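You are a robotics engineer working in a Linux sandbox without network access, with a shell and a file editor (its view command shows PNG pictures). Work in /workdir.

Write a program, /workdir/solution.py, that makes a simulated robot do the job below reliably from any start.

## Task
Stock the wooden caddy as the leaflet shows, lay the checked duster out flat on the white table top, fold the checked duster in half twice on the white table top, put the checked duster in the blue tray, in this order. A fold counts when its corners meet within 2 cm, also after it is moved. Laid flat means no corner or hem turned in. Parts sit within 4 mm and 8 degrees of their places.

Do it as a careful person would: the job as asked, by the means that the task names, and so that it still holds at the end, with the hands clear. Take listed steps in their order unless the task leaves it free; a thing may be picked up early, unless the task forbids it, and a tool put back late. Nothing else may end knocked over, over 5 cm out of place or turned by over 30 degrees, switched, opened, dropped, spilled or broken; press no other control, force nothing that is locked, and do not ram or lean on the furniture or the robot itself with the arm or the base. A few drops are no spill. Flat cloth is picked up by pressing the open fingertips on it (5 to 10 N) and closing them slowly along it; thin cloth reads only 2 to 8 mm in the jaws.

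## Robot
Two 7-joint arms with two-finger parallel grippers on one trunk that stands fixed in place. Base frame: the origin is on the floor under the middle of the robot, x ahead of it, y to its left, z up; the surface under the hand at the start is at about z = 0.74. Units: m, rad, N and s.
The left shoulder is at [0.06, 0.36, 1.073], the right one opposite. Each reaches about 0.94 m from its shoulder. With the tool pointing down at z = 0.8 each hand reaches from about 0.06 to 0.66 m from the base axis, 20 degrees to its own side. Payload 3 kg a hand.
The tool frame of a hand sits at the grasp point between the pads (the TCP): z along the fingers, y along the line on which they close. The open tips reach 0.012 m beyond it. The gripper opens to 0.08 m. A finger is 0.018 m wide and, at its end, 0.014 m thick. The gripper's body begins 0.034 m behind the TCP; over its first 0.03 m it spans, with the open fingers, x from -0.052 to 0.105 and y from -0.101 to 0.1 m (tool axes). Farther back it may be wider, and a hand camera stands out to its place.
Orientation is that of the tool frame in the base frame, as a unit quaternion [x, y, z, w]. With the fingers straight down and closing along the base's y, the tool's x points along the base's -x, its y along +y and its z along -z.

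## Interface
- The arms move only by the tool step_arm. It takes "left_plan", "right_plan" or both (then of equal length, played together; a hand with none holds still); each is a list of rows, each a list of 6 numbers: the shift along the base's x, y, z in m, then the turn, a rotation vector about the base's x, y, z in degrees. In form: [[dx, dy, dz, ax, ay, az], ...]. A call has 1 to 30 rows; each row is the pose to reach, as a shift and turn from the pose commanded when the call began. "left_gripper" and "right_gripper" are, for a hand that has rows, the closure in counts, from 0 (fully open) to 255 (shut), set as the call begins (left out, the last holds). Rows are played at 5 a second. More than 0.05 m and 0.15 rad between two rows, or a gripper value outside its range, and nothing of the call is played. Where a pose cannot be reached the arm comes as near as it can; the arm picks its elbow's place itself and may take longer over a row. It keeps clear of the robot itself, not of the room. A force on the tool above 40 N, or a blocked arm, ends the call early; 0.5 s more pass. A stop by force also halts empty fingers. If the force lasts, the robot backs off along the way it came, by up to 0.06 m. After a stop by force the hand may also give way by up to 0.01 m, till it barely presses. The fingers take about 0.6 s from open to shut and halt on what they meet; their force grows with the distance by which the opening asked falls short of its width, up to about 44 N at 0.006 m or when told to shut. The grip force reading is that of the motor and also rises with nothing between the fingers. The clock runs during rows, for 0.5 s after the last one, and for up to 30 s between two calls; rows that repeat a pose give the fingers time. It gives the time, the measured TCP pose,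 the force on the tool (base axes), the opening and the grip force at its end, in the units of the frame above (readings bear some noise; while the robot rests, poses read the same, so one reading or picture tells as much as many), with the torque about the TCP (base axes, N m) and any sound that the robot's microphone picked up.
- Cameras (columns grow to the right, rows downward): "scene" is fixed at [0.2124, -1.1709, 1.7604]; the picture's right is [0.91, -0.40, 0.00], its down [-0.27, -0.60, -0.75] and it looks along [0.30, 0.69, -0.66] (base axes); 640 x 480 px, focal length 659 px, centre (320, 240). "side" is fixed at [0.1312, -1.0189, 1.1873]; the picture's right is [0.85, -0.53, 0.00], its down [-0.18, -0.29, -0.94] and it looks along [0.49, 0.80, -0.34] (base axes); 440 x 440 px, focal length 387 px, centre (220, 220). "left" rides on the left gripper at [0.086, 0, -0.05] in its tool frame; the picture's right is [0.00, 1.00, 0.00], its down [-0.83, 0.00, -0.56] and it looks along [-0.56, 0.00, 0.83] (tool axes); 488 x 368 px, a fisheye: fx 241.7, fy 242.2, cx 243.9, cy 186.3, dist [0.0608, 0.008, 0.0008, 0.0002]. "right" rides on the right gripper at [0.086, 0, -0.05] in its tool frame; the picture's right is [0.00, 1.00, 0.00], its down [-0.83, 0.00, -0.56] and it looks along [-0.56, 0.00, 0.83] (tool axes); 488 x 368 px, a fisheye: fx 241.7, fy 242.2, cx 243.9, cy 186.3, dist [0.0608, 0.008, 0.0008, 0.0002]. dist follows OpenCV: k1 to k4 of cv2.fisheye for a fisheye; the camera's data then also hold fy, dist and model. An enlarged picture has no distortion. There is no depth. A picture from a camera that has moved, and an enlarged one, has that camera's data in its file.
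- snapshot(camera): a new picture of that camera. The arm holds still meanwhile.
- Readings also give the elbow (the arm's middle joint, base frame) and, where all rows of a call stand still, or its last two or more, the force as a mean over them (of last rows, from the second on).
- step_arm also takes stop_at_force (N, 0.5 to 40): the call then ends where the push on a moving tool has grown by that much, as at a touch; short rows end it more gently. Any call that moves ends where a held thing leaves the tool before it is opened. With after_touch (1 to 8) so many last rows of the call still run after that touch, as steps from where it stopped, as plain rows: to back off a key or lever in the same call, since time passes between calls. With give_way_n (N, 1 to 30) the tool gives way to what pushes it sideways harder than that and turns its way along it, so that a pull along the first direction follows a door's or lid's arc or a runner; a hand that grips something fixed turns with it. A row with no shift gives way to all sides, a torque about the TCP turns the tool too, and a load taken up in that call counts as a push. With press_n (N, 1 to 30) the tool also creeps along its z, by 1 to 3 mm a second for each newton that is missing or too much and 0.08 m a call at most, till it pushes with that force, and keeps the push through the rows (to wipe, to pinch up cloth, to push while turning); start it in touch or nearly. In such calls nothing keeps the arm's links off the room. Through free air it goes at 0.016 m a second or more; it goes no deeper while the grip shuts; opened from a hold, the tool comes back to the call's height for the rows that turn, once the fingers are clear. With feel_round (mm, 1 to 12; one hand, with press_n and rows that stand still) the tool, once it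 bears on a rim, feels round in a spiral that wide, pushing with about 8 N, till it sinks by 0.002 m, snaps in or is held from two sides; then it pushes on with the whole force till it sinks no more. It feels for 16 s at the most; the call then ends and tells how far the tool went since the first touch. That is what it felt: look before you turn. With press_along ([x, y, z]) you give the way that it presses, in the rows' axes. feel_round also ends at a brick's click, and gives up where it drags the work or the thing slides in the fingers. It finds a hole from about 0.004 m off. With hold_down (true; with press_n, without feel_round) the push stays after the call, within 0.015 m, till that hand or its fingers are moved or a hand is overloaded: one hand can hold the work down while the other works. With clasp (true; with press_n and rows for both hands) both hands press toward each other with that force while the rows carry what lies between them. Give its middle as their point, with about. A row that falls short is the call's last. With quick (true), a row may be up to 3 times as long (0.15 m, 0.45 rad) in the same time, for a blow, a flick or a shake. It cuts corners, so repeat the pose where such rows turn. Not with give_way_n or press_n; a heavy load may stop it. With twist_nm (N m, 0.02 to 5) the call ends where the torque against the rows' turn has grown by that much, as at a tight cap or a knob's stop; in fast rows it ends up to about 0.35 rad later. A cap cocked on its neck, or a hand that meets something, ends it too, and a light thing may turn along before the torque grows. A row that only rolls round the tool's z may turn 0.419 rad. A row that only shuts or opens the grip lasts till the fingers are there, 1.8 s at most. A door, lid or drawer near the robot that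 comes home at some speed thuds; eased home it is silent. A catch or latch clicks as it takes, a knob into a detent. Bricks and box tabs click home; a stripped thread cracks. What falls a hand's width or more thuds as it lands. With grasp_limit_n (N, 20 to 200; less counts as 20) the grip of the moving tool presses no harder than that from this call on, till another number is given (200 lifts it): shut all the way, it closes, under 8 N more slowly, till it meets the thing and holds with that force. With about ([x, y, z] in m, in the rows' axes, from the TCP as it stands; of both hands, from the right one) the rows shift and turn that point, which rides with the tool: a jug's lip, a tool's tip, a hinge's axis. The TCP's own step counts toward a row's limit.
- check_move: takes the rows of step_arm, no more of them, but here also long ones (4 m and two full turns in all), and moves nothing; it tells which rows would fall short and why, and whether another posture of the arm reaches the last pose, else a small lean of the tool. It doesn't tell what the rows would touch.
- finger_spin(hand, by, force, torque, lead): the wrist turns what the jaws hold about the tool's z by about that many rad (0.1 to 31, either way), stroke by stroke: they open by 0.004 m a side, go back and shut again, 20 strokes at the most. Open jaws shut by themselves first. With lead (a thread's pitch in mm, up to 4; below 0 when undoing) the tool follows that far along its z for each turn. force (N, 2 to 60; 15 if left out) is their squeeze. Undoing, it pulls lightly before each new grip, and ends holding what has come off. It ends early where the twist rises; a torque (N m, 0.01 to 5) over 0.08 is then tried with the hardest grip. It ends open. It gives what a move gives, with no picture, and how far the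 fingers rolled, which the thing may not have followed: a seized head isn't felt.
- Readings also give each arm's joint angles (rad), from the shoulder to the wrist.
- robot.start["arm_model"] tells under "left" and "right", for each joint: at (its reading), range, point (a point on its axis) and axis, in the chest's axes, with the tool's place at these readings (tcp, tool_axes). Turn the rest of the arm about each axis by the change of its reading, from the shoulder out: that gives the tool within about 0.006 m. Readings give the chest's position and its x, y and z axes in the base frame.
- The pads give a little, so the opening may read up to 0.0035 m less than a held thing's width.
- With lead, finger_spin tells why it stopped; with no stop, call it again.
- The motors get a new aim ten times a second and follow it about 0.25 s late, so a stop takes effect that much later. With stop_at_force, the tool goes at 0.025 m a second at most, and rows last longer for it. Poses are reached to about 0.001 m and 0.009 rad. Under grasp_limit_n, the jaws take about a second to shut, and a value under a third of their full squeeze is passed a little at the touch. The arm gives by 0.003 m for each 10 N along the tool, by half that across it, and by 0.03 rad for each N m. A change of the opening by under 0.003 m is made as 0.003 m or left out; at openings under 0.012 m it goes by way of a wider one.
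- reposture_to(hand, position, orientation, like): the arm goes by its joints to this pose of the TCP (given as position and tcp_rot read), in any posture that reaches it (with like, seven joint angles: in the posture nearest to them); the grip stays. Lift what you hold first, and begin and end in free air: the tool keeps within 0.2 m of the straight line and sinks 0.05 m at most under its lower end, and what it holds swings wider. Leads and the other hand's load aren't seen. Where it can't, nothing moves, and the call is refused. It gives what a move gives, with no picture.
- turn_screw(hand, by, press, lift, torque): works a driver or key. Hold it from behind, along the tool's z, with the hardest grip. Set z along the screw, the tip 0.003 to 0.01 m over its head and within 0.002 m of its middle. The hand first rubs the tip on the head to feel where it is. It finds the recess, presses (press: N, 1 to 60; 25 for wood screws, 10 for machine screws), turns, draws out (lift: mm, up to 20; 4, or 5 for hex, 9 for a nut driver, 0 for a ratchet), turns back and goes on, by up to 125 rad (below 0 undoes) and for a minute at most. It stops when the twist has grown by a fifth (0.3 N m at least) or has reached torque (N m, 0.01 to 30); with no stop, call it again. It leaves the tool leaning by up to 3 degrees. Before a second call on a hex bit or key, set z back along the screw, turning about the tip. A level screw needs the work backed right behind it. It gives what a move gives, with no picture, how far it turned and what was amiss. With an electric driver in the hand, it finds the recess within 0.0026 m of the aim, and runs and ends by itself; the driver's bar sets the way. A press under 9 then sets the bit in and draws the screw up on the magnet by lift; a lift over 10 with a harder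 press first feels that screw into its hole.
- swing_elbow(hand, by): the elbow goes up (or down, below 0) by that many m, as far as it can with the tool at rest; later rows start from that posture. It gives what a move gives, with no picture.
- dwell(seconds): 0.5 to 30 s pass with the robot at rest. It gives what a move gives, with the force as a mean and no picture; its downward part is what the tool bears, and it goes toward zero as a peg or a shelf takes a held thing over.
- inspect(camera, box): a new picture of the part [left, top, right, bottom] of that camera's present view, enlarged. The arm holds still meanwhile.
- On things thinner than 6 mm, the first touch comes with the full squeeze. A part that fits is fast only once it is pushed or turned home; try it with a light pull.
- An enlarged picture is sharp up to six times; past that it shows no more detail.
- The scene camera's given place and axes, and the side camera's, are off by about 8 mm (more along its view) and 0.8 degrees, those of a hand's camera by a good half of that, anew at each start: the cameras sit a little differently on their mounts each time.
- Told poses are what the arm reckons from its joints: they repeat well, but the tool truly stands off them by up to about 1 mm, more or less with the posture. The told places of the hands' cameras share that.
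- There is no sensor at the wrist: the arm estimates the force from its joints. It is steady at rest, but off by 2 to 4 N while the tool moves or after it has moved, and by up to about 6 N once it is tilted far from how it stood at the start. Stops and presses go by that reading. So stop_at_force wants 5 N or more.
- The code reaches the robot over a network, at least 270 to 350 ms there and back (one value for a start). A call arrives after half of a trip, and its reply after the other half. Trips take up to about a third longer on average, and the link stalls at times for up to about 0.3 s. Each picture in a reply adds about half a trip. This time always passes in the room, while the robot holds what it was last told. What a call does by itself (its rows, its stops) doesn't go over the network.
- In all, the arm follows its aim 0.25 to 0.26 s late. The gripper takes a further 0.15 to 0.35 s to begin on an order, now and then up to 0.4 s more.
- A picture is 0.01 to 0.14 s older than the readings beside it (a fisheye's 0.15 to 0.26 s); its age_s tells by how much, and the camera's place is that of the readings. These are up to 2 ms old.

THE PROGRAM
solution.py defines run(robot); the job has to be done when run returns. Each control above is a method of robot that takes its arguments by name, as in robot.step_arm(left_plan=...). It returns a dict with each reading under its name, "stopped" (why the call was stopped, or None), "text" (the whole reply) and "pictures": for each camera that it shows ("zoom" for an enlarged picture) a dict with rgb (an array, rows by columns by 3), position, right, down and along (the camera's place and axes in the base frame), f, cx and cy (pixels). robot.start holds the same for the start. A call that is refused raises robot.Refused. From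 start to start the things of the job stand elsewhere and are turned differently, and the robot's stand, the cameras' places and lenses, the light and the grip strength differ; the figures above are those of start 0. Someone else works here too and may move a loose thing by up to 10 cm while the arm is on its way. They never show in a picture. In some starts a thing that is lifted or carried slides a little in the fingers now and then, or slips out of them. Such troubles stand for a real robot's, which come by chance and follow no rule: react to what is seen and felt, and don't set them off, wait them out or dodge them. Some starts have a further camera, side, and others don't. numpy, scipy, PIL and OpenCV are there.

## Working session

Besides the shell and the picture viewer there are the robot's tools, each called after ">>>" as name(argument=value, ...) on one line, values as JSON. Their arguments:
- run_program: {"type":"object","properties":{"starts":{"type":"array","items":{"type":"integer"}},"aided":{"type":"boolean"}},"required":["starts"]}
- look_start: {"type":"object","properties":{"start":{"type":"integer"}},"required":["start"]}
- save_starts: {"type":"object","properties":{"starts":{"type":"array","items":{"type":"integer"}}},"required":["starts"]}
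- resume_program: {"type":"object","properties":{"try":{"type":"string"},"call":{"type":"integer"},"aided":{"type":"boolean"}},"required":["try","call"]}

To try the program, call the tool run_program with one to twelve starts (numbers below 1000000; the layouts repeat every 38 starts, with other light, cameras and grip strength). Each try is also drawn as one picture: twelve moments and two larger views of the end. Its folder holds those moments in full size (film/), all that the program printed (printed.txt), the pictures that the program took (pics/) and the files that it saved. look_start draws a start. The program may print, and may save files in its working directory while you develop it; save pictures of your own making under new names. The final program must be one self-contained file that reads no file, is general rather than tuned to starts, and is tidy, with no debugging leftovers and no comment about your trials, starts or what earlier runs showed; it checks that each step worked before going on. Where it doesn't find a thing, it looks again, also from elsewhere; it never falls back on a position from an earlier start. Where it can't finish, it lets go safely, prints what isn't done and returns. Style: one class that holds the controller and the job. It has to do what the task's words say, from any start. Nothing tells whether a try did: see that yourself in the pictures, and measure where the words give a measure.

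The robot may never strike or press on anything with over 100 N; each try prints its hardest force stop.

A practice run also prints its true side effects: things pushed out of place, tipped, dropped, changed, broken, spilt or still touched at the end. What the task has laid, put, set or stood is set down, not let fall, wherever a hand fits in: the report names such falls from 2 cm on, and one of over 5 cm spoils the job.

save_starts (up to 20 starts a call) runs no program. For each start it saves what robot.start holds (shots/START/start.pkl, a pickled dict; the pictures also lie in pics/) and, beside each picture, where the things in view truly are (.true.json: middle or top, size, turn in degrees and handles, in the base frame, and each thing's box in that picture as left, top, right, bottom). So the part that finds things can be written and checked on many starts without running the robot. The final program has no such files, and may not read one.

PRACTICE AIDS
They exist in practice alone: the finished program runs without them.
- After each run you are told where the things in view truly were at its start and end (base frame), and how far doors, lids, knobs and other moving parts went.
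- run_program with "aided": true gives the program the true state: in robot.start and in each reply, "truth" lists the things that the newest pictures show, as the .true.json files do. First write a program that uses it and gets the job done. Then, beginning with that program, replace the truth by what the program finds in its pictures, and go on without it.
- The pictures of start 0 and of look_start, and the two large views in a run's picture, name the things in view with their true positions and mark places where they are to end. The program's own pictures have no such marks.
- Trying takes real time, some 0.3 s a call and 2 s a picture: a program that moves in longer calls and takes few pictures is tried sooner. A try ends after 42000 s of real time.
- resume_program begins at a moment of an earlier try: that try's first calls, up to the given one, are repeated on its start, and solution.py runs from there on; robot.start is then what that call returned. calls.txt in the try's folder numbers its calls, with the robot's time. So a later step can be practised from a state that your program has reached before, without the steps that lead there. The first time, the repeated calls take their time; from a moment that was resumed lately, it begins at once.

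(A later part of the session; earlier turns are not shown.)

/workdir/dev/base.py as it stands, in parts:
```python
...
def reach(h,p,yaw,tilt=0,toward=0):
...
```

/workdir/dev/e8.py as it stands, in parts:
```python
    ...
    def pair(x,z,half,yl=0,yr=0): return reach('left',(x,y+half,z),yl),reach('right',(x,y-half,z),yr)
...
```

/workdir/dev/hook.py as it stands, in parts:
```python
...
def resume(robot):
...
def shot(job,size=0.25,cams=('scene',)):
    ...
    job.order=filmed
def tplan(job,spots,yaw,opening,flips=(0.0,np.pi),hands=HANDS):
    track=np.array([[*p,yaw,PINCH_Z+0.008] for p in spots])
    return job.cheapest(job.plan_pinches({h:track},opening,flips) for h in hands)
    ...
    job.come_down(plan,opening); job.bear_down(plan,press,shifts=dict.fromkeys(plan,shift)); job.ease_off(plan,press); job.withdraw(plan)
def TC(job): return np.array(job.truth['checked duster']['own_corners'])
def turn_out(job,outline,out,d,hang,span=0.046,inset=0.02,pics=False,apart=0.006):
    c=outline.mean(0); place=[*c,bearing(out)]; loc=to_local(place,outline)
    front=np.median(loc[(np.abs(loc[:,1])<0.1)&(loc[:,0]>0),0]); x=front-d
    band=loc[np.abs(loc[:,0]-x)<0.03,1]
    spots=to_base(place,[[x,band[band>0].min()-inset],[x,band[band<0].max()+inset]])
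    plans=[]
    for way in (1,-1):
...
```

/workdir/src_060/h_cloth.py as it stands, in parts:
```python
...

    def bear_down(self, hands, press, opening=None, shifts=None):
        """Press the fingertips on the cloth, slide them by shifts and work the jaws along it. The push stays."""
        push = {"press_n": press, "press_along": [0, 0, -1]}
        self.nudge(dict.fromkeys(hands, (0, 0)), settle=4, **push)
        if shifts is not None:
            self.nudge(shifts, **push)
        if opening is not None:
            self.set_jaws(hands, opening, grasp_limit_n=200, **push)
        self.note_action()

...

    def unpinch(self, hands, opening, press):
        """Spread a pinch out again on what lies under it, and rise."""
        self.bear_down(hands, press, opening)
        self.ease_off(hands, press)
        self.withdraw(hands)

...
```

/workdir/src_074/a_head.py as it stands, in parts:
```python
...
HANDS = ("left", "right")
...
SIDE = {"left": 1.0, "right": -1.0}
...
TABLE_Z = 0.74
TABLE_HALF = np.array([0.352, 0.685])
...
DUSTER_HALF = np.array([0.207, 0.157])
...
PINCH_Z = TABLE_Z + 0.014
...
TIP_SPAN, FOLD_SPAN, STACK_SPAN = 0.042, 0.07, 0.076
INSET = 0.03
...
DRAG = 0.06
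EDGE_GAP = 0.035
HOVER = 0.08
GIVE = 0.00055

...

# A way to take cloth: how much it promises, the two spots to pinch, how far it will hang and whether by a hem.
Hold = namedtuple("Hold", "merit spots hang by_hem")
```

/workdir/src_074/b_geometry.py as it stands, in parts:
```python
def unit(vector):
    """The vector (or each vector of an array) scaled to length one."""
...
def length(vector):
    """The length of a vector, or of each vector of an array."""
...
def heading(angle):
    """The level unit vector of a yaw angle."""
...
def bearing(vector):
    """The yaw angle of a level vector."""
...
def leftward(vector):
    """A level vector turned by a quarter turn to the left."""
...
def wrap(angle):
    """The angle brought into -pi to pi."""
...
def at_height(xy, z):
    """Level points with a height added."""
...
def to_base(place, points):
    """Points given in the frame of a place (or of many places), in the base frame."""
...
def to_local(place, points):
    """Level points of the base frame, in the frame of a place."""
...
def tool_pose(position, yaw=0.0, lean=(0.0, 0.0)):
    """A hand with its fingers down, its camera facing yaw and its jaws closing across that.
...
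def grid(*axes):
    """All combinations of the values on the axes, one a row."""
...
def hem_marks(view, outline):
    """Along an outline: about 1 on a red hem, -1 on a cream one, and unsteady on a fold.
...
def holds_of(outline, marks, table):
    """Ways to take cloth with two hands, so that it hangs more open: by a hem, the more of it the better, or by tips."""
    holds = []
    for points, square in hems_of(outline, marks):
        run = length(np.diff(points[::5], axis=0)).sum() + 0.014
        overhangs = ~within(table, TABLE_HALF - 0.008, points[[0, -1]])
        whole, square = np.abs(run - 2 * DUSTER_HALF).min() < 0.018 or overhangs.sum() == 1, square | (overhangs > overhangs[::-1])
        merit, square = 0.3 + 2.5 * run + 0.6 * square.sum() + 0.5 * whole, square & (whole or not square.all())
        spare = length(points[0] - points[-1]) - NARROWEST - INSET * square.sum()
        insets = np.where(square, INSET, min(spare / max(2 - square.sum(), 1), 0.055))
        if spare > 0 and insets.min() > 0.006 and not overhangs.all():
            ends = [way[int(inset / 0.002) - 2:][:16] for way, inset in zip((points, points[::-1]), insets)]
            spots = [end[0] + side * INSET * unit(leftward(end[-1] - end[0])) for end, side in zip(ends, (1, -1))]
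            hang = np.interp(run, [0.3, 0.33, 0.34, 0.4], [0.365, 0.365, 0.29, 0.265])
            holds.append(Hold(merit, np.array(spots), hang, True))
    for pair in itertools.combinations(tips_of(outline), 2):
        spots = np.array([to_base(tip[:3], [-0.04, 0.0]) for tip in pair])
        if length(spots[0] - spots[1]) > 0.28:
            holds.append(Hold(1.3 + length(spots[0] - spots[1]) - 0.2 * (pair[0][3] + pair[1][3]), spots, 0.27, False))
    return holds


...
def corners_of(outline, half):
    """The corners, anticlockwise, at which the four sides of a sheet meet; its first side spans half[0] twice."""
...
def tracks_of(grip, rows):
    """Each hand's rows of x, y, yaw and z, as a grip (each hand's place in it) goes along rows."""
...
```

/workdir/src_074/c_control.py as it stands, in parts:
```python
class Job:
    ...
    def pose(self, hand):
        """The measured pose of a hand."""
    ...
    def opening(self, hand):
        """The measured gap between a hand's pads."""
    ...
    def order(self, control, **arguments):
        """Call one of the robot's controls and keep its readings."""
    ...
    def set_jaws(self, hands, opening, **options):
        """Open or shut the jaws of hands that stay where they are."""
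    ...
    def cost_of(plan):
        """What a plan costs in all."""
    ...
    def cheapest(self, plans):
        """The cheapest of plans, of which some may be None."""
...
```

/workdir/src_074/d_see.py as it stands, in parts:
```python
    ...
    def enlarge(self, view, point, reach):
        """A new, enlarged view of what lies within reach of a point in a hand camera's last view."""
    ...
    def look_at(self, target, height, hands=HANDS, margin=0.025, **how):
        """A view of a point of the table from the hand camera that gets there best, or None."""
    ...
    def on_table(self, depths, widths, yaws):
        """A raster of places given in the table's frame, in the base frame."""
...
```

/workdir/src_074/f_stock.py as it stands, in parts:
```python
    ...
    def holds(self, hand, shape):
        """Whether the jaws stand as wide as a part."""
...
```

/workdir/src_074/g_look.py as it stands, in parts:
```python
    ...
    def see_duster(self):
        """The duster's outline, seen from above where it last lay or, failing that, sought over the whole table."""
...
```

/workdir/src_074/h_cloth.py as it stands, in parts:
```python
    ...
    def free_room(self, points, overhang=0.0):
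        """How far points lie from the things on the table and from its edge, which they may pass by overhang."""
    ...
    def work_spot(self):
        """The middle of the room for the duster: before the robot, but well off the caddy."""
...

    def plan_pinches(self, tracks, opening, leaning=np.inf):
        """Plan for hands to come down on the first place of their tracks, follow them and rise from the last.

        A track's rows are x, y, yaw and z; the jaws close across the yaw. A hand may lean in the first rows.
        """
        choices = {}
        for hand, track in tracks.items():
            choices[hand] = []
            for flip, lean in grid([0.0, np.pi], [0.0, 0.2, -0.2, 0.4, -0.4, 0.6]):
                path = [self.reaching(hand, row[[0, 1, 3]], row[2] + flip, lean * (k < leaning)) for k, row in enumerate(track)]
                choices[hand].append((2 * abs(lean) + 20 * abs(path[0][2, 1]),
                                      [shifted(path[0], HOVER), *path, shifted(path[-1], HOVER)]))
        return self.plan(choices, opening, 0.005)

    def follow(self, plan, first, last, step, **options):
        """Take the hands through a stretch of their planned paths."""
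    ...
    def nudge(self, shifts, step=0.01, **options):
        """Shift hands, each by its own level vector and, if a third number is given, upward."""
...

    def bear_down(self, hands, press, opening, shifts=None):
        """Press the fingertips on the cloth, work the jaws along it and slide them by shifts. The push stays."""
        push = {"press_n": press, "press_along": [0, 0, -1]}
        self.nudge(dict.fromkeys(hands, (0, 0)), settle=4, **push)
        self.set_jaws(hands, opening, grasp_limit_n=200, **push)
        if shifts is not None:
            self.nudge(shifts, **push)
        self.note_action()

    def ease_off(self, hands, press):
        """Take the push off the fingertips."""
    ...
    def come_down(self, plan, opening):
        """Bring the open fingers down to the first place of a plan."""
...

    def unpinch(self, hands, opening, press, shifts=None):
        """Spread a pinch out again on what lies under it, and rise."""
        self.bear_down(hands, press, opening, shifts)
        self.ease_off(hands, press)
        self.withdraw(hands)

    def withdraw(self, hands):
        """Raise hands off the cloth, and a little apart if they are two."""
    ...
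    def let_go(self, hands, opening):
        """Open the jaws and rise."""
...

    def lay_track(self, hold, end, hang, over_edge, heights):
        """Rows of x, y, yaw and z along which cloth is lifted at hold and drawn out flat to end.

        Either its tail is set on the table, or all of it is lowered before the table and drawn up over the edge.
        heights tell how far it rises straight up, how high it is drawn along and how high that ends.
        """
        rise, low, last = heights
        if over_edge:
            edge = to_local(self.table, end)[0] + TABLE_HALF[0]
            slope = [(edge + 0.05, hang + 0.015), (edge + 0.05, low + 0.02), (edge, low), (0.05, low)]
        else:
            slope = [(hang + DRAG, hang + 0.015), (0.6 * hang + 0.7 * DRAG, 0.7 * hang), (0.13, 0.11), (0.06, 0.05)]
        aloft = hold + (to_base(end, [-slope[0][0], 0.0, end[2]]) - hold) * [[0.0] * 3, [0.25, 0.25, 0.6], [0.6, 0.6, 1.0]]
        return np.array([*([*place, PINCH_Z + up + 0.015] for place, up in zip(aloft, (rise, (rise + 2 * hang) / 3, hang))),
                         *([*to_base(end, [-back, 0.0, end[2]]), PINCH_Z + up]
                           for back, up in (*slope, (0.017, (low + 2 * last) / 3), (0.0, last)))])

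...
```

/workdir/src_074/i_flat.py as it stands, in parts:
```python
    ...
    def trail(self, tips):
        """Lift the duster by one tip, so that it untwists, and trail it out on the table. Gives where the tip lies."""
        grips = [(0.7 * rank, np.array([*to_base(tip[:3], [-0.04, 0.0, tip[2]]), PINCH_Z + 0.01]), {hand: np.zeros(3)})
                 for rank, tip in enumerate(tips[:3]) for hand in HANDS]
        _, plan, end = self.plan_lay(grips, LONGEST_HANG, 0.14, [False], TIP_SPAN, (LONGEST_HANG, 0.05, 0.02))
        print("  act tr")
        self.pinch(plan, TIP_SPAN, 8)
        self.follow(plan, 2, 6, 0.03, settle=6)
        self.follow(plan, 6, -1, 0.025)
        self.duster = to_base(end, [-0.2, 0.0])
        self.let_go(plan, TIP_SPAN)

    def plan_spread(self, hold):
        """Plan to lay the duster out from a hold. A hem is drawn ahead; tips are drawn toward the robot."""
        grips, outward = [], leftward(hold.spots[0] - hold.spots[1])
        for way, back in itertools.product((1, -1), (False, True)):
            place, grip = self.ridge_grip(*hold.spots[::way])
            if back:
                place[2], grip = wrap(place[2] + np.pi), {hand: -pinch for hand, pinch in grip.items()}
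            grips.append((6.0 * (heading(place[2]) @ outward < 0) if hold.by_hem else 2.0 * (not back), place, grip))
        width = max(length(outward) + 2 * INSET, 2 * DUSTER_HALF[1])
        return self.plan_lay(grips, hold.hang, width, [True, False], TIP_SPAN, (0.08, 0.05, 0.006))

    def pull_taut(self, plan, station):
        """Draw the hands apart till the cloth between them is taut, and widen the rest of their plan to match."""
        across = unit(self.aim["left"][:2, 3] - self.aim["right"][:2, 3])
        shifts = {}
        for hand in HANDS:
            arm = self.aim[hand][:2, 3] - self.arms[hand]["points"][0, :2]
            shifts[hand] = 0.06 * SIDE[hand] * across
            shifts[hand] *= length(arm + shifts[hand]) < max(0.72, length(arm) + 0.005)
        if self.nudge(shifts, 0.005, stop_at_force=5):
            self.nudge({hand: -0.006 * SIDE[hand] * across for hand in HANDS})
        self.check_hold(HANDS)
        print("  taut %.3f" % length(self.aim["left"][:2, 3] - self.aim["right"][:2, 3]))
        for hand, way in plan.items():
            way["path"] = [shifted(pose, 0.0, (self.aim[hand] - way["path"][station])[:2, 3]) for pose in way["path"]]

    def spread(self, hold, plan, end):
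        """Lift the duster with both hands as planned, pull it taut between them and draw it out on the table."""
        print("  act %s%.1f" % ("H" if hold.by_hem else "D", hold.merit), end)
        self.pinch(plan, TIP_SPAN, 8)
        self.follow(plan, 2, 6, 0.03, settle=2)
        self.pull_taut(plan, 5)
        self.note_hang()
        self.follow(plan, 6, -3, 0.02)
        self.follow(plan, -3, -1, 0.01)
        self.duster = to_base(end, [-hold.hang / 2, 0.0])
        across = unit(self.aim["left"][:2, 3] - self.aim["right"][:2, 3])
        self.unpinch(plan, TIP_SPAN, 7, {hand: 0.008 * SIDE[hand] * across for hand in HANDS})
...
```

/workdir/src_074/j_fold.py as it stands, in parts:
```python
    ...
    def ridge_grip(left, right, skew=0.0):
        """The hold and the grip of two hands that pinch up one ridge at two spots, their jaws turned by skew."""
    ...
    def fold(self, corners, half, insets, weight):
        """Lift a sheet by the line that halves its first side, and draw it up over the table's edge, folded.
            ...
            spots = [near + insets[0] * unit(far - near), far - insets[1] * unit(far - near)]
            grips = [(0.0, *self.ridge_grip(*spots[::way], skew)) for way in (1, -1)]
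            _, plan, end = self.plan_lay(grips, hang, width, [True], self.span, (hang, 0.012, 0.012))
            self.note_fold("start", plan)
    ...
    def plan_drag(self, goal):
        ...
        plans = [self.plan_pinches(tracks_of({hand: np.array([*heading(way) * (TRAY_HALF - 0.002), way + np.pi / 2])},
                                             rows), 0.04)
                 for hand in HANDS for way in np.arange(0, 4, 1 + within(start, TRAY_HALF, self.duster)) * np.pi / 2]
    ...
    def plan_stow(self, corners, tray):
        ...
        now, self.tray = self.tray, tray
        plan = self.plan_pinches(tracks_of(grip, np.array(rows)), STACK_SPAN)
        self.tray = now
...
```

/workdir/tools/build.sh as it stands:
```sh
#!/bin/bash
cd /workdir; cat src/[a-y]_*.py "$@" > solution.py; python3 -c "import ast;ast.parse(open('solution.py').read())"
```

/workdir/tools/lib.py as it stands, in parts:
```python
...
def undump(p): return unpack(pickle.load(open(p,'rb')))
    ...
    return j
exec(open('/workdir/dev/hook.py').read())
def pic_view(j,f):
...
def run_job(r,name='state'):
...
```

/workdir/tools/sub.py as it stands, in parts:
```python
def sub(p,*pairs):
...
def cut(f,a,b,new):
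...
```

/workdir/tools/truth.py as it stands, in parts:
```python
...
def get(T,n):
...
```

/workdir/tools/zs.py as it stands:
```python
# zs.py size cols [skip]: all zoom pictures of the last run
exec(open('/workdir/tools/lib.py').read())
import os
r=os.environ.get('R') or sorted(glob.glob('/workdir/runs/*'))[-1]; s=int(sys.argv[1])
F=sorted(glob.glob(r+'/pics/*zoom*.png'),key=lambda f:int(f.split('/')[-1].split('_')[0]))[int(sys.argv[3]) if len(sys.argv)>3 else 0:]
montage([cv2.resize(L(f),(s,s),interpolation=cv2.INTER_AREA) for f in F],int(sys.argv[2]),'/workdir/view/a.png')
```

```bash
cd /workdir && python3 - <<'E'
exec(open('tools/sub.py').read())
sub('a_head.py','EDGE_GAP = 0.035\n','EDGE_GAP = 0.035\nPRESS_REACH = 0.41\n',
'''how far it will hang and whether by a hem.
Hold = namedtuple("Hold", "merit spots hang by_hem")''','''how far it will hang, and whether by a whole hem.
Hold = namedtuple("Hold", "merit spots hang whole")''')
sub('b_geometry.py','np.array(spots), hang, True))','np.array(spots), hang, square.all()))',
'''        if length(spots[0] - spots[1]) > 0.28:
            holds.append(Hold(1.3 + length(spots[0] - spots[1]) - 0.2 * (pair[0][3] + pair[1][3]), spots, 0.27, False))''',
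'''        span = length(spots[0] - spots[1])
        if span > 0.2:
            holds.append(Hold(1.3 + span - 0.2 * (pair[0][3] + pair[1][3]), spots, np.interp(span, [0.27, 0.3, 0.42], [0.36, 0.28, 0.25]), False))''')
sub('h_cloth.py','''    def plan_pinches(self, tracks, opening, leaning=np.inf):''','''    def plan_pinches(self, tracks, opening, leaning=np.inf, pressed=(0,)):''',
'''A hand may lean in the first rows.
        """''','''A hand may lean in the first rows.
        In the pressed rows its fingertips are level, and its arm is stretched far enough to press gently.
        """''',
'''            choices[hand] = []
''','''            if (length(track[list(pressed), :2] - self.arms[hand]["points"][0, :2]) < PRESS_REACH).any():
                return None
            choices[hand] = []
''',
'''                choices[hand].append((2 * abs(lean) + 20 * abs(path[0][2, 1]),
                                      [shifted''','''                for k in pressed:
                    path[k] = tool_pose(track[k, [0, 1, 3]], track[k, 2] + flip, lean * heading(track[k, 2] + flip))
                choices[hand].append((2 * abs(lean) + 20 * abs(path[0][2, 1]),
                                      [shifted''')
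cut('src/h_cloth.py','    def lay_track',None,'''    def lay_track(self, hold, end, hang, kind, heights):
        """Rows of x, y, yaw and z along which cloth is lifted at hold and drawn out flat to end.

        Either its tail is set on the table, or all of it is lowered before the table and drawn "in" over the edge.
        heights tell how far it rises straight up, how high it is drawn along and how high that ends.
        """
        rise, low, last = heights
        if kind == "in":
            edge = to_local(self.table, end)[0] + TABLE_HALF[0]
            slope = [(edge + 0.05, hang + 0.015), (edge + 0.05, low + 0.02), (edge, low), (0.05, low)]
        else:
            slope = [(hang + DRAG, hang + 0.015), (0.6 * hang + 0.7 * DRAG, 0.7 * hang), (0.13, 0.11), (0.06, 0.05)]
        aloft = hold + (to_base(end, [-slope[0][0], 0.0, end[2]]) - hold) * [[0.0] * 3, [0.25, 0.25, 0.6], [0.6, 0.6, 1.0]]
        return np.array([*([*place, PINCH_Z + up + 0.015] for place, up in zip(aloft, (rise, (rise + 2 * hang) / 3, hang))),
                         *([*to_base(end, [-back, 0.0, end[2]]), PINCH_Z + up] for back, up in (*slope, (0.005, low), (0.0, last)))])

    def lay_ends(self, grip, hang, width, kind):
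        """The places to which a grip may draw cloth, and how ill each suits for room and reach.

        It is drawn "in" over the table's edge, "out" till its leading hem has passed the edge, or just "on" the table.
        """
        depth, spares, yaws = {"in": (hang + EDGE_GAP, np.arange(-0.03, 0.14, 0.01), [0]),
                               "out": (-0.02, np.arange(-0.04, 0.001, 0.01), [180]),
                               "on": (0.04, np.arange(0.0, 0.5, 0.02), range(-180, 180, 10))}[kind]
        ends = self.on_table(depth + spares - TABLE_HALF[0], np.arange(-0.6, 0.6, 0.02), np.radians(yaws))
        room = self.free_room(to_base(ends[:, None], grid(np.linspace(-hang - DRAG, 0.03, 8), np.linspace(-0.5, 0.5, 7) * width)),
                              kind != "on").reshape(-1, 8, 7)
        costs = 2 * np.exp(-room[:, 1:].min((1, 2)) / 0.025) + 3 * length(to_base(ends, [-0.45 * hang, 0.0]) - self.work_spot())
        spares = to_local(self.table, ends)[:, 0] + TABLE_HALF[0] - depth
        costs += np.exp(-room.min((1, 2)) / 0.03) * (kind != "in") + np.maximum(5 * spares, -15 * spares) * (kind != "on")
        for (hand, pinch), (back, least, most) in itertools.product(grip.items(), (
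                (0.0, 0.25, 0.815), (hang - INSET, PRESS_REACH + 0.03, 0.9), (hang + DRAG, 0.25, 0.9))):
            arm = to_base(ends, pinch[:2] - [back, 0]) - self.arms[hand]["points"][0, :2]
            costs += 30 * ((length(arm) - 0.7).clip(0) ** 2 + (least - length(arm)).clip(0) + (length(arm) > most))
            if len(grip) == 2:
                askew = wrap(ends[:, 2] + bearing(pinch[:2]) - bearing(arm))
                costs += 100 * (0.12 + 0.2 * back - SIDE[hand] * 2 * length(pinch[:2]) * askew).clip(0) ** 2
        return ends, costs

    def plan_lay(self, grips, hang, width, opening, heights):
        """Plan to lift cloth and draw it out flat where there is most room. Gives the cost, the plan and its end.

        grips are the (hold, grip, kinds) to choose from: the hold (x, y, yaw, z) faces the way the cloth is to be
        drawn, the grip gives each hand's pinch (x, y, yaw) in its frame, and kinds tells what each kind of lay costs.
        """
        options = []
        for hold, grip, kinds in grips:
            start = self.plan_pinches(tracks_of(grip, hold[None]), opening)
            for kind in kinds if start else ():
                ends, costs = self.lay_ends(grip, hang, width, kind)
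                facing = bearing(grip["left"][:2]) - np.pi / 2 if len(grip) == 2 else -hold[2]
                turns = wrap(ends[:, 2] + facing) - wrap(hold[2] + facing)
                costs += kinds[kind] + 0.15 * np.abs(turns) + self.cost_of(start)
                for _ in range(6 if kind == "on" else 3):
                    best = costs.argmin()
                    end = np.r_[ends[best, :2], hold[2] + turns[best]]
                    tracks = tracks_of(grip, np.vstack([hold, self.lay_track(hold[:3], end, hang, kind, heights)]))
                    options += [(costs[best], end, tracks, np.inf, kind), (costs[best] + 2, end, tracks, 3, kind)]
                    costs[length(ends[:, :2] - ends[best, :2]) + 0.15 * np.abs(turns - turns[best]) < 0.055] = np.inf
        for cost, end, tracks, leaning, kind in sorted(options, key=lambda option: option[0])[:20]:
            plan = cost < 25 and self.plan_pinches(tracks, opening, leaning)
            if plan:
                print("  lay", round(cost, 2), *tracks, end, kind, leaning, round(self.cost_of(plan), 1))
                return cost, plan, end
        raise RuntimeError("the hands cannot lay it out")
''')
sub('j_fold.py','(0.0, *self.ridge_grip(*spots[::way], skew)) for','(*self.ridge_grip(*spots[::way], skew), {"in": 0.0}) for','width, [True], self.span','width, self.span',
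'rows), 0.04)','rows), 0.04, pressed=())','np.array(rows)), STACK_SPAN)','np.array(rows)), STACK_SPAN, pressed=(0, -1))')
sub('i_flat.py','''[(0.7 * rank, np.array([*to_base(tip[:3], [-0.04, 0.0, tip[2]]), PINCH_Z + 0.01]), {hand: np.zeros(3)})''',
'''[(np.array([*to_base(tip[:3], [-0.04, 0.0, tip[2]]), PINCH_Z + 0.01]), {hand: np.zeros(3)}, {"on": 0.7 * rank})''','0.14, [False], TIP','0.14, TIP',
'''            grips.append((6.0 * (heading(place[2]) @ outward < 0) if hold.by_hem else 2.0 * (not back), place, grip))''',
'''            ahead = heading(place[2]) @ outward > 0
            grips.append((place, grip, self.kinds(hold, ahead)))''',
'width, [True, False], TIP_SPAN, (0.08, 0.05, 0.006))','width, TIP_SPAN, (0.08, 0.04, 0.012))',
'"H" if hold.by_hem else "D"','"W" if hold.whole else "H"',
'''        across = unit(self.aim["left"][:2, 3] - self.aim["right"][:2, 3])
        self.unpinch(plan, TIP_SPAN, 7, {hand: 0.008 * SIDE[hand] * across for hand in HANDS})
''','''        self.let_go(plan, TIP_SPAN)

    def slide(self, spots, shift):
        """Press on the duster at two spots and slide it by a shift, drawing it a little wider."""
        apart = 0.004 * unit(spots - spots.mean(0))
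        tracks = [np.array([[*point, bearing(shift), PINCH_Z + 0.008] for point in (spot, spot + shift + aside)])
                  for spot, aside in zip(spots, apart)]
        plan = self.cheapest(self.plan_pinches(dict(zip(HANDS, tracks[::way])), 0.02, pressed=(0, 1)) for way in (1, -1))
        print("  act sl")
        self.come_down(plan, 0.02)
        self.bear_down(plan, 7, shifts={hand: (way["path"][2] - way["path"][1])[:2, 3] for hand, way in plan.items()})
        self.duster = self.duster + shift
        self.ease_off(plan, 7)
        self.withdraw(plan)
''')
sub('h_cloth.py','''    def bear_down(self, hands, press, opening, shifts=None):
        """Press the fingertips on the cloth, work the jaws along it and slide them by shifts. The push stays."""''','''    def bear_down(self, hands, press, opening=None, shifts=None):
        """Press the fingertips on the cloth, and work the jaws along it or slide them by shifts. The push stays."""''',
'''        self.set_jaws(hands, opening, grasp_limit_n=200, **push)
        if shifts is not None:
            self.nudge(shifts, **push)
''','''        if shifts is None:
            self.set_jaws(hands, opening, grasp_limit_n=200, **push)
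        else:
            self.nudge(shifts, **push)
''','''    def unpinch(self, hands, opening, press, shifts=None):''','''    def unpinch(self, hands, opening, press):''','self.bear_down(hands, press, opening, shifts)','self.bear_down(hands, press, opening)')
s=open('dev/hook.py').read(); s=s[:s.index('def tplan')]+'''def TC(job): return np.array(job.truth['checked duster']['own_corners'])
def ACW(job):
    D=TC(job)[:,:2]; return D if leftward(D[1]-D[0])@(D[2]-D[1])>0 else D[::-1]
def close(job,p,yaw,h=0.2,slant=0.8,r=0.1):
    v=job.look_at(np.array(p[:2]),h,slant=slant,yaw=yaw)
    if v is not None: job.enlarge(v,at_height(p[:2],TABLE_Z),r)
'''; open('dev/hook.py','w').write(s)
E
cat > dev/d1.py <<'E'
def relay(job,far,kind,ahead):
    O=job.see_duster(); H=[h for h in holds_of(O,hem_marks(job.duster_view,O),job.table) if h.whole]
    hold=max(H,key=lambda h:far*h.spots[:,0].sum()); job.kinds=lambda h,a:{kind:0} if a==ahead else {}
    job.spread(hold,*job.plan_spread(hold)[1:]); shot(job,0.25,('side',) if 'side' in job.robot.start.get('pictures',{}) else ('scene',))
    if kind=='out':
        O=job.see_duster(); l=to_local(job.table,O); x=l[:,0].max()-0.06; b=l[abs(l[:,0]-x)<0.02,1]
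        job.slide(to_base(job.table,[[x,b.max()-0.045],[x,b.min()+0.045]]),heading(job.table[2])*(0.308+0.03-TABLE_HALF[0]-l[:,0].max()))
def run(robot):
    job=resume(robot)
    try:
        relay(job,1,'out',False); relay(job,-1,'out',True); relay(job,1,'out',False); relay(job,-1,'out',True); job.see_duster()
    except Exception: traceback.print_exc(file=sys.stdout)
E
python3 tools/states.py runs/074_start3:dust05 && tools/build.sh dev/hook.py dev/states.py dev/d1.py; cat > /tmp/t.py <<'E'
exec(open('/workdir/tools/lib.py').read())
r='/workdir/runs/074_start3'
for k,far,kind,ahead in ((5,1,'out',False),(8,-1,'out',True),(8,1,'in',True)):
    d=undump(r+'/dust%02d.pkl'%k); O=d['outline']; job=run_job(r,'dust%02d'%k)
    H=[h for h in holds_of(O,hem_marks(d['views'][-1],O),job.table) if h.whole]
    hold=max(H,key=lambda h:far*h.spots[:,0].sum()); job.kinds=lambda h,a:{kind:0} if a==ahead else {}
    job.note_hang=job.note_action=lambda:0
    job.spread(hold,*job.plan_spread(hold)[1:])
job.slide(np.array([[0.65,0.05],[0.65,-0.25]]),np.array([0.08,0]))
E
python3 /tmp/t.py
```

```text
runs/074_start3 call 304
  lay 0.51 left right [ 0.4356 -0.1541 -3.0806] out inf 0.7
  act W3.0 [ 0.4356 -0.1541 -3.0806]
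  taut 0.473
  lay 0.49 left right [ 0.4356 -0.1541 -3.0806] out inf 0.1
  act W3.1 [ 0.4356 -0.1541 -3.0806]
  taut 0.473
  lay 0.26 left right [ 0.755  -0.1347  0.061 ] in inf 0.1
  act W3.1 [ 0.755  -0.1347  0.061 ]
  taut 0.478
  act sl
```

>>> resume_program(try="074_start3", call=304, aided=true)

```text
start 3: the program ran to its end; ended at 885 s after 123 calls; force stops 0; side effects: none; picture: runs/075_start3/film.png
truly, at the start (base frame, m): wooden caddy middle [0.77, 0.295, 0.78], turned -77.0 degrees; white sleeving spool middle [0.597, 0.316, 0.762], turned 39.0 degrees; red sleeving spool middle [0.595, 0.246, 0.762], turned -169.0 degrees; yellow sleeving spool middle [0.52, 0.25, 0.762], turned -145.0 degrees; green sleeving spool middle [0.514, 0.089, 0.762], turned 141.0 degrees; blue terminal pot middle [0.473, 0.459, 0.764], turned -149.0 degrees; red terminal pot middle [0.566, 0.536, 0.764], turned -137.0 degrees; yellow terminal pot middle [0.776, 0.52, 0.764], turned -85.0 degrees; amber tape roll middle [0.511, 0.367, 0.749], turned 25.0 degrees; amber tape roll middle [0.706, 0.097, 0.749], turned -170.0 degrees; amber tape roll middle [0.599, 0.428, 0.749], turned -87.0 degrees; checked duster middle [0.78, -0.117, 0.768], its own corners [[0.665, -0.076, 0.752], [0.767, -0.114, 0.741], [0.893, -0.146, 0.741], [0.738, -0.144, 0.782]], 15% lying open; white table top top [0.8, -0.071, 0.74], turned -86.0 degrees; tray top [0.686, -0.467, 0.744], turned -56.0 degrees; blue tray middle [0.686, -0.467, 0.757], turned -56.0 degrees
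truly, at the end (base frame, m): wooden caddy middle [0.773, 0.296, 0.78], turned -80.0 degrees; white sleeving spool middle [0.792, 0.393, 0.78], turned 46.0 degrees; red sleeving spool middle [0.802, 0.332, 0.78], turned -162.0 degrees; yellow sleeving spool middle [0.813, 0.271, 0.78], turned -79.0 degrees; green sleeving spool middle [0.824, 0.211, 0.78], turned 158.0 degrees; blue terminal pot middle [0.73, 0.382, 0.77], turned -179.0 degrees; red terminal pot middle [0.739, 0.328, 0.77], turned -158.0 degrees; yellow terminal pot middle [0.748, 0.272, 0.77], turned -124.0 degrees; amber tape roll middle [0.757, 0.205, 0.786], turned 12.0 degrees; amber tape roll middle [0.757, 0.203, 0.767], turned 140.0 degrees; amber tape roll middle [0.758, 0.206, 0.805], turned -110.0 degrees; checked duster middle [0.623, -0.148, 0.741], its own corners [[0.757, 0.076, 0.741], [0.445, 0.038, 0.748], [0.487, -0.369, 0.744], [0.801, -0.335, 0.741]], 100% lying open; white table top top [0.8, -0.071, 0.74], turned -86.0 degrees; tray top [0.684, -0.619, 0.744], turned -86.0 degrees
```

```bash
cd /workdir; grep -v "^#\|MOVED" runs/075*/log.txt | cut -c1-200; python3 tools/zs.py 380 4
```

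```text
  DUSTER 1 [[0.786, 0.12], [0.498, 0.06], [0.508, -0.315], [0.816, -0.291]] adj [294. 375. 309. 412.] 0.762 0.91
  lay 0.52 left right [ 0.4356 -0.1541 -3.0806] out inf 0.7
  act W3.0 [ 0.4356 -0.1541 -3.0806]
  taut 0.348
  DUSTER 2 [[0.427, 0.042], [0.679, 0.038], [0.679, -0.371], [0.452, -0.363]] adj [264. 409. 250. 406.] 0.75 0.75
  act sl
  DUSTER 3 [[0.459, 0.047], [0.774, 0.046], [0.778, -0.366], [0.465, -0.366]] adj [315. 412. 313. 413.] 0.749 1.0
  lay 0.52 left right [ 0.4368 -0.1741 -3.0806] out inf 0.1
  act W3.1 [ 0.4368 -0.1741 -3.0806]
  taut 0.353
  DUSTER 4 [[0.428, 0.024], [0.69, 0.039], [0.71, -0.371], [0.452, -0.377]] adj [270. 411. 268. 402.] 0.749 0.82
  act sl
  DUSTER 5 [[0.447, 0.017], [0.76, 0.046], [0.798, -0.365], [0.485, -0.39]] adj [314. 413. 314. 409.] 0.748 0.99
  lay 0.52 left right [ 0.4356 -0.1541 -3.0806] out inf 0.1
  act W3.1 [ 0.4356 -0.1541 -3.0806]
  taut 0.349
  DUSTER 6 [[0.675, 0.076], [0.43, 0.058], [0.451, -0.346], [0.698, -0.337]] adj [258. 405. 260. 414.] 0.746 0.77
  act sl
  DUSTER 7 [[0.771, 0.082], [0.458, 0.062], [0.481, -0.348], [0.798, -0.33]] adj [314. 411. 318. 413.] 0.745 0.99
  lay 0.51 left right [ 0.4356 -0.1541 -3.0806] out inf 0.1
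  act W3.0 [ 0.4356 -0.1541 -3.0806]
  taut 0.348
  DUSTER 8 [[0.687, 0.069], [0.427, 0.05], [0.449, -0.351], [0.71, -0.345]] adj [268. 402. 270. 415.] 0.748 0.83
  act sl
  DUSTER 9 [[0.757, 0.076], [0.445, 0.038], [0.487, -0.369], [0.801, -0.335]] adj [314. 409. 316. 413.] 0.748 1.0
```

View /workdir/view/a.png

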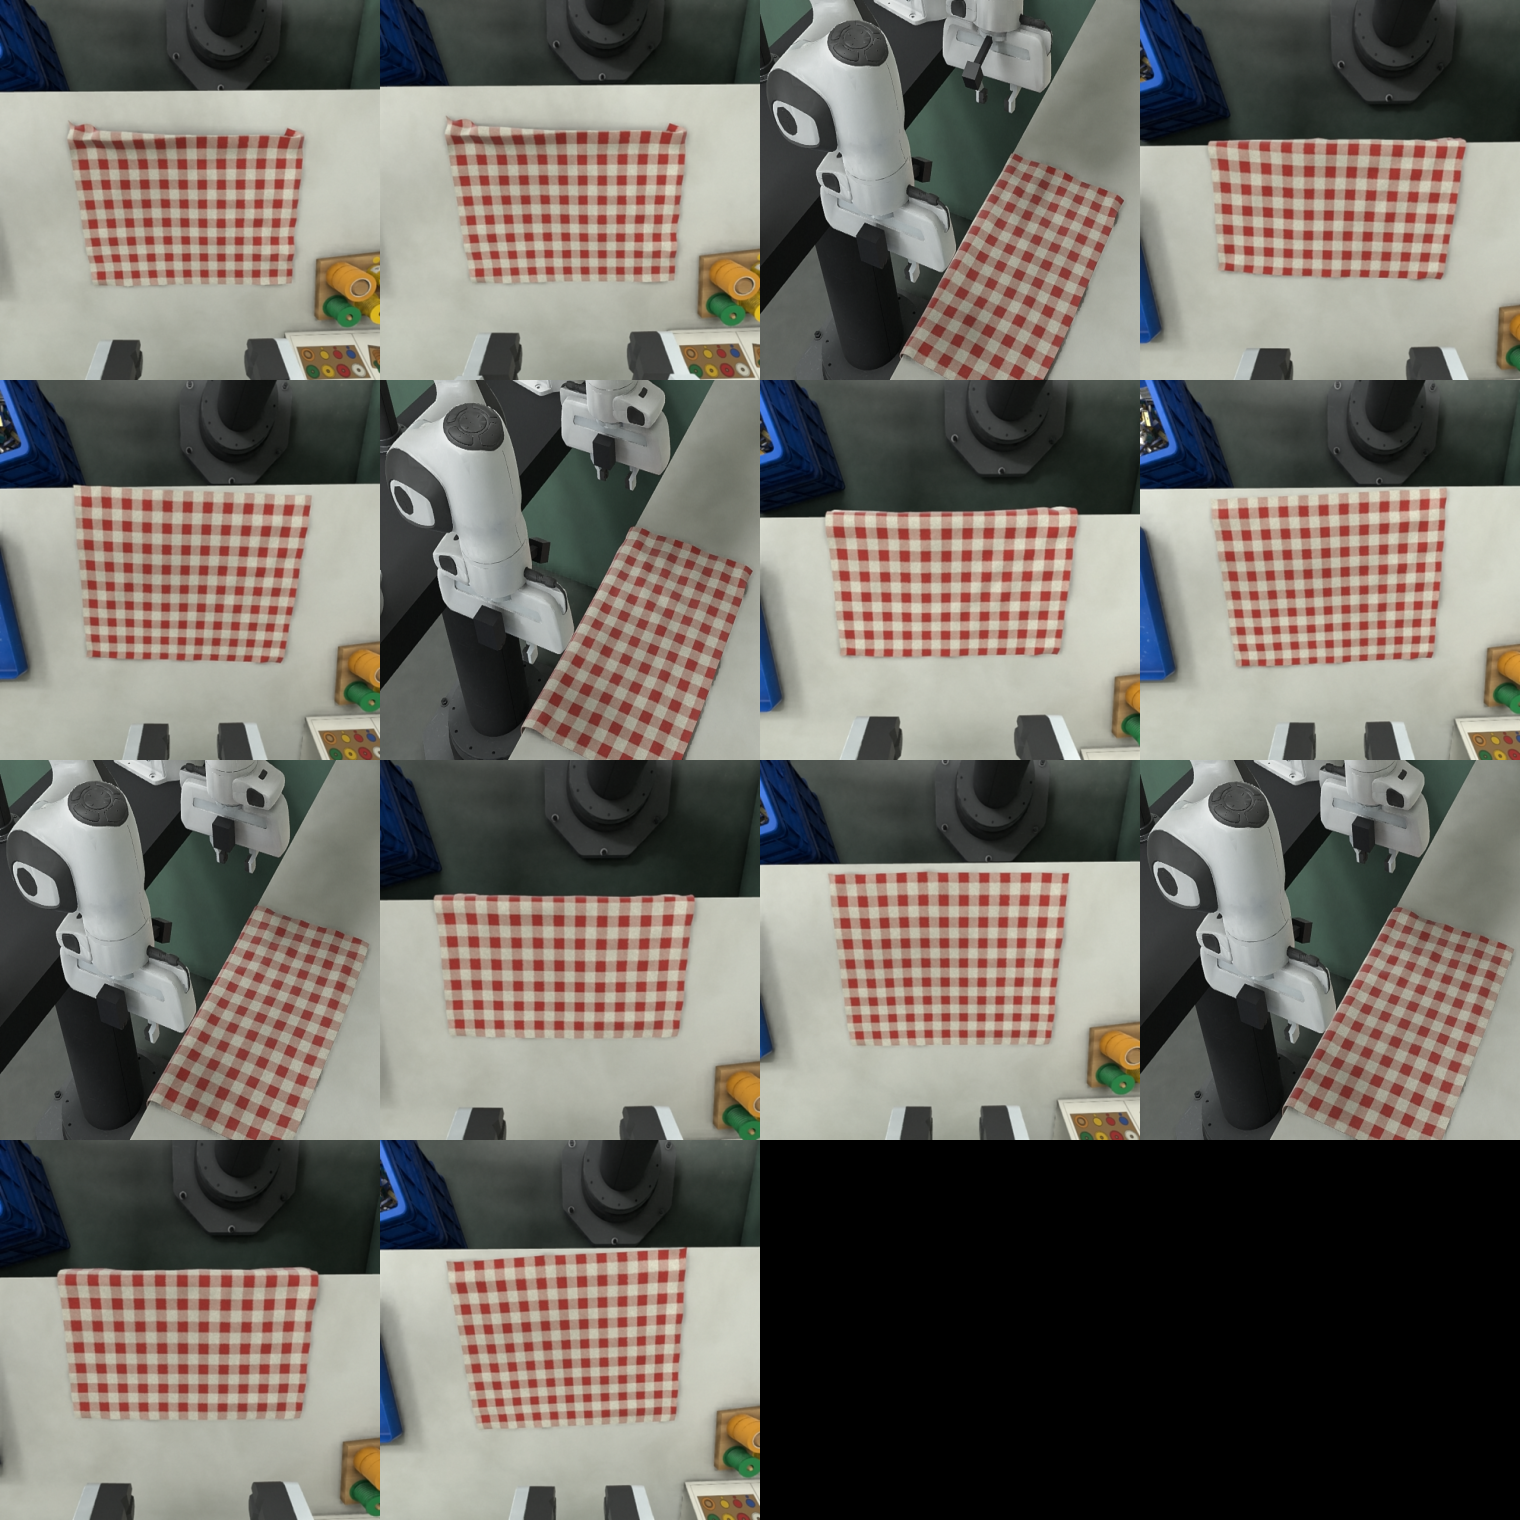

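```bash
cd /workdir && cat > dev/d2.py <<'E'
def quad(job):
    C=ACW(job); return np.roll(C,-np.argmin(C[:,0]-C[:,1]),0)   # near left, near right, far right, far left
def stretch(job):
    C=quad(job); l,r=(C[0]+C[3])/2,(C[1]+C[2])/2; u=unit(l-r); lack=0.414-length(l-r)
    T={h:np.array([[*(p-s*0.05*u),bearing(u),PINCH_Z+0.008]]) for h,p,s in zip(HANDS,(l,r),(1,-1))}
    plan=job.plan_pinches(T,0.08); job.come_down(plan,0.08)
    fw=heading(job.table[2])*(0.03+0.157-TABLE_HALF[0]-to_local(job.table,C.mean(0))[0])
    job.bear_down(plan,7,shifts={h:SIDE[h]*u*(lack/2+0.012)+fw for h in HANDS}); job.ease_off(plan,7); job.withdraw(plan)
def peek(job):
    job.order('inspect',camera='right',box=[174,178,314,318]); C=quad(job); P=np.array(sorted([job.pose(h)[:2,3].tolist() for h in HANDS])); n=leftward(unit(P[1]-P[0]))
    return np.array([(C[0]+C[1]-2*P[0])@n,(C[2]+C[3]-2*P[1])@n])*1000
def trial(job,span,press,off):
    peek(job); C=quad(job); near,far=(C[0]+C[1])/2,(C[2]+C[3])/2; u=unit(far-near); n=leftward(u)
    spots=[near+0.022*u+off*n,far-0.022*u+off*n]; plans=[]
    for w in (1,-1):
        hold,grip=job.ridge_grip(*spots[::w]); plans.append(job.plan_pinches(tracks_of(grip,np.array([hold,hold+[0,0,0,0.085]])),span))
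    plan=job.cheapest(plans); job.come_down(plan,span); job.bear_down(plan,press,0.0); job.ease_off(plan,press); p=peek(job); w=[job.opening(h) for h in HANDS]
    job.follow(plan,2,3,0.02); t=peek(job)
    print('  TENT s%d p%d off%d'%(span*1000,press,off*1000),'len',np.round(length(C-np.roll(C,-1,0))*1000),'pinch',np.round(p+2000*off),'tent',np.round(t+2000*off),w)
    job.follow(plan,1,2,0.02); job.let_go(plan,0.03); peek(job); stretch(job)
def run(robot):
    job=resume(robot)
    try:
        job.see_duster(); stretch(job)
        for span,press,off in ((0.04,8,0),(0.04,8,0.004),(0.04,8,0.02),(0.04,8,-0.024),(0.03,8,0.036),(0.03,8,-0.04),(0.06,10,0.0),(0.06,10,0.028),(0.04,14,-0.012),(0.04,14,0.012),(0.078,14,-0.03)):
            trial(job,span,press,off)
        job.see_duster()
    except Exception: traceback.print_exc(file=sys.stdout)
E
python3 tools/states.py runs/075_start3:dust03 && tools/build.sh dev/hook.py dev/states.py dev/d2.py; sed -n '1p;$p' runs/075_start3/calls.txt
```

```text
runs/075_start3 call 34
1 2.2 s reposture_to
427 884.5 s inspect
```

>>> resume_program(try="075_start3", call=338, aided=true)

```text
start 3: the program ran to its end; ended at 1246 s after 259 calls; force stops 0; side effects: none; picture: runs/076_start3/film.png
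truly, at the start (base frame, m): wooden caddy middle [0.77, 0.295, 0.78], turned -77.0 degrees; white sleeving spool middle [0.597, 0.316, 0.762], turned 39.0 degrees; red sleeving spool middle [0.595, 0.246, 0.762], turned -169.0 degrees; yellow sleeving spool middle [0.52, 0.25, 0.762], turned -145.0 degrees; green sleeving spool middle [0.514, 0.089, 0.762], turned 141.0 degrees; blue terminal pot middle [0.473, 0.459, 0.764], turned -149.0 degrees; red terminal pot middle [0.566, 0.536, 0.764], turned -137.0 degrees; yellow terminal pot middle [0.776, 0.52, 0.764], turned -85.0 degrees; amber tape roll middle [0.511, 0.367, 0.749], turned 25.0 degrees; amber tape roll middle [0.706, 0.097, 0.749], turned -170.0 degrees; amber tape roll middle [0.599, 0.428, 0.749], turned -87.0 degrees; checked duster middle [0.78, -0.117, 0.768], its own corners [[0.665, -0.076, 0.752], [0.767, -0.114, 0.741], [0.893, -0.146, 0.741], [0.738, -0.144, 0.782]], 15% lying open; white table top top [0.8, -0.071, 0.74], turned -86.0 degrees; tray top [0.686, -0.467, 0.744], turned -56.0 degrees; blue tray middle [0.686, -0.467, 0.757], turned -56.0 degrees
truly, at the end (base frame, m): wooden caddy middle [0.773, 0.296, 0.78], turned -80.0 degrees; white sleeving spool middle [0.792, 0.393, 0.78], turned 46.0 degrees; red sleeving spool middle [0.802, 0.332, 0.78], turned -162.0 degrees; yellow sleeving spool middle [0.813, 0.271, 0.78], turned -79.0 degrees; green sleeving spool middle [0.824, 0.211, 0.78], turned 158.0 degrees; blue terminal pot middle [0.73, 0.382, 0.77], turned -179.0 degrees; red terminal pot middle [0.739, 0.328, 0.77], turned -158.0 degrees; yellow terminal pot middle [0.748, 0.272, 0.77], turned -124.0 degrees; amber tape roll middle [0.757, 0.205, 0.786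], turned 12.0 degrees; amber tape roll middle [0.757, 0.203, 0.767], turned 140.0 degrees; amber tape roll middle [0.758, 0.206, 0.805], turned -110.0 degrees; checked duster middle [0.645, -0.194, 0.742], its own corners [[0.483, 0.008, 0.742], [0.797, 0.011, 0.741], [0.805, -0.397, 0.749], [0.494, -0.403, 0.741]], 100% lying open; white table top top [0.8, -0.071, 0.74], turned -86.0 degrees; tray top [0.684, -0.619, 0.744], turned -86.0 degrees
```

```bash
cd /workdir; grep -v "^#\|MOVED" runs/076*/log.txt | cut -c1-200; python3 tools/zs.py 190 8 2
```

```text
  DUSTER 1 [[0.459, 0.047], [0.774, 0.046], [0.778, -0.366], [0.465, -0.366]] adj [315. 412. 313. 413.] 0.749 1.0
  TENT s40 p8 off0 len [413. 311. 408. 312.] pinch [-0.  1.] tent [-1. -4.] [0.0026, 0.0026]
  TENT s40 p8 off4 len [413. 313. 407. 314.] pinch [3. 3.] tent [9. 5.] [0.0022, 0.0022]
  TENT s40 p8 off20 len [412. 312. 408. 312.] pinch [2. 3.] tent [9. 8.] [0.0026, 0.003]
  TENT s40 p8 off-24 len [415. 312. 403. 313.] pinch [3. 6.] tent [16. 15.] [0.0026, 0.003]
  TENT s30 p8 off36 len [412. 312. 408. 312.] pinch [11.  8.] tent [ 9. -3.] [0.0022, 0.0022]
  TENT s30 p8 off-40 len [407. 313. 405. 314.] pinch [ 3. -1.] tent [17. -9.] [0.0026, 0.0019]
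  TENT s60 p10 off0 len [392. 314. 403. 315.] pinch [-19.   2.] tent [-20.   7.] [0.0026, 0.0033]
  TENT s60 p10 off28 len [412. 312. 407. 303.] pinch [-8. -2.] tent [-5. -6.] [0.0037, 0.0033]
  TENT s40 p14 off-12 len [410. 312. 406. 313.] pinch [-5.  6.] tent [7. 8.] [0.003, 0.003]
  TENT s40 p14 off12 len [411. 312. 407. 313.] pinch [-6.  4.] tent [-5. -7.] [0.0026, 0.0022]
  TENT s78 p14 off-30 len [411. 311. 407. 314.] pinch [-6. -0.] tent [2. 3.] [0.003, 0.0026]
  DUSTER 2 [[0.483, 0.008], [0.797, 0.011], [0.805, -0.397], [0.494, -0.403]] adj [314. 408. 311. 411.] 0.749 1.0
```

```bash
cd /workdir && cat > dev/d3.py <<'E'
def stretch(job,C):
    l,r=(C[0]+C[3])/2,(C[1]+C[2])/2; u=unit(l-r); lack=0.314-length(l-r)
    T={h:np.array([[*(p-s*0.04*u),bearing(u),PINCH_Z+0.008]]) for h,p,s in zip(HANDS,(l,r),(1,-1))}
    plan=job.plan_pinches(T,0.08); job.come_down(plan,0.08)
    job.bear_down(plan,7,shifts={h:SIDE[h]*u*(lack/2+0.008) for h in HANDS}); job.ease_off(plan,7); job.withdraw(plan)
def quad(job):
    C=corners_of(job.see_duster(),np.array([0.157,0.1035])); return np.roll(C,-np.argmin(C[:,0]-C[:,1]),0)
def peek(job,P=None):
    job.order('inspect',camera='left',box=[174,178,314,318]); D=TC(job); P=np.array(sorted([job.pose(h)[:2,3].tolist() for h in HANDS])) if P is None else P
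    X=to_local([*P[0],bearing(P[1]-P[0])],D)*1000; pairs=[(i,(i+1)%4) for i in range(4) if X[i,1]*X[(i+1)%4,1]<0]
    return ' '.join('[w%d m%d l%d]'%(abs(X[i,1]-X[j,1]),X[i,1]+X[j,1],(X[i,0]-X[j,0])*np.sign(X[i,1])) for i,j in pairs)
def trial(job,span,press,ins=(0.015,0.036)):
    C=quad(job); near,far=(C[0]+C[1])/2,(C[2]+C[3])/2; u=unit(far-near); n=leftward(u)
    spots=[near+ins[0]*u,far-ins[1]*u]; plans=[]; s=peek(job,np.array(spots))
    for w in (1,-1):
        hold,grip=job.ridge_grip(*spots[::w]); plans.append(job.plan_pinches(tracks_of(grip,np.array([hold,hold+[0,0,0,0.045]])),span))
    plan=job.cheapest(plans); job.come_down(plan,span); job.bear_down(plan,press,0.0); job.ease_off(plan,press)
    job.follow(plan,2,3,0.02); t=peek(job); w=[job.opening(h) for h in HANDS]; job.order('inspect',camera='right',box=[174,178,314,318])
    print('  TENT s%d p%d'%(span*1000,press),'start',s,'tent',t,w,'l near' if job.pose('left')[0,3]<job.pose('right')[0,3] else 'r near')
    job.follow(plan,1,2,0.02); job.let_go(plan,0.03); k=(span/2+0.022)*n; stretch(job,C+[-k,k,k,-k])
def run(robot):
    job=resume(robot)
    try:
        C=corners_of(job.see_duster(),DUSTER_HALF); job.span,job.press=0.04,8
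        C=job.fold(C, DUSTER_HALF[::-1] / [1, 2], (0.022, 0.022), 0.0)
        for span,press in ((0.072,16),(0.072,10),(0.05,18),(0.04,18),(0.04,10)):
            trial(job,span,press)
        job.see_duster()
    except Exception: traceback.print_exc(file=sys.stdout)
E
tools/build.sh dev/hook.py dev/states.py dev/d3.py
```

```text
(no output)
```

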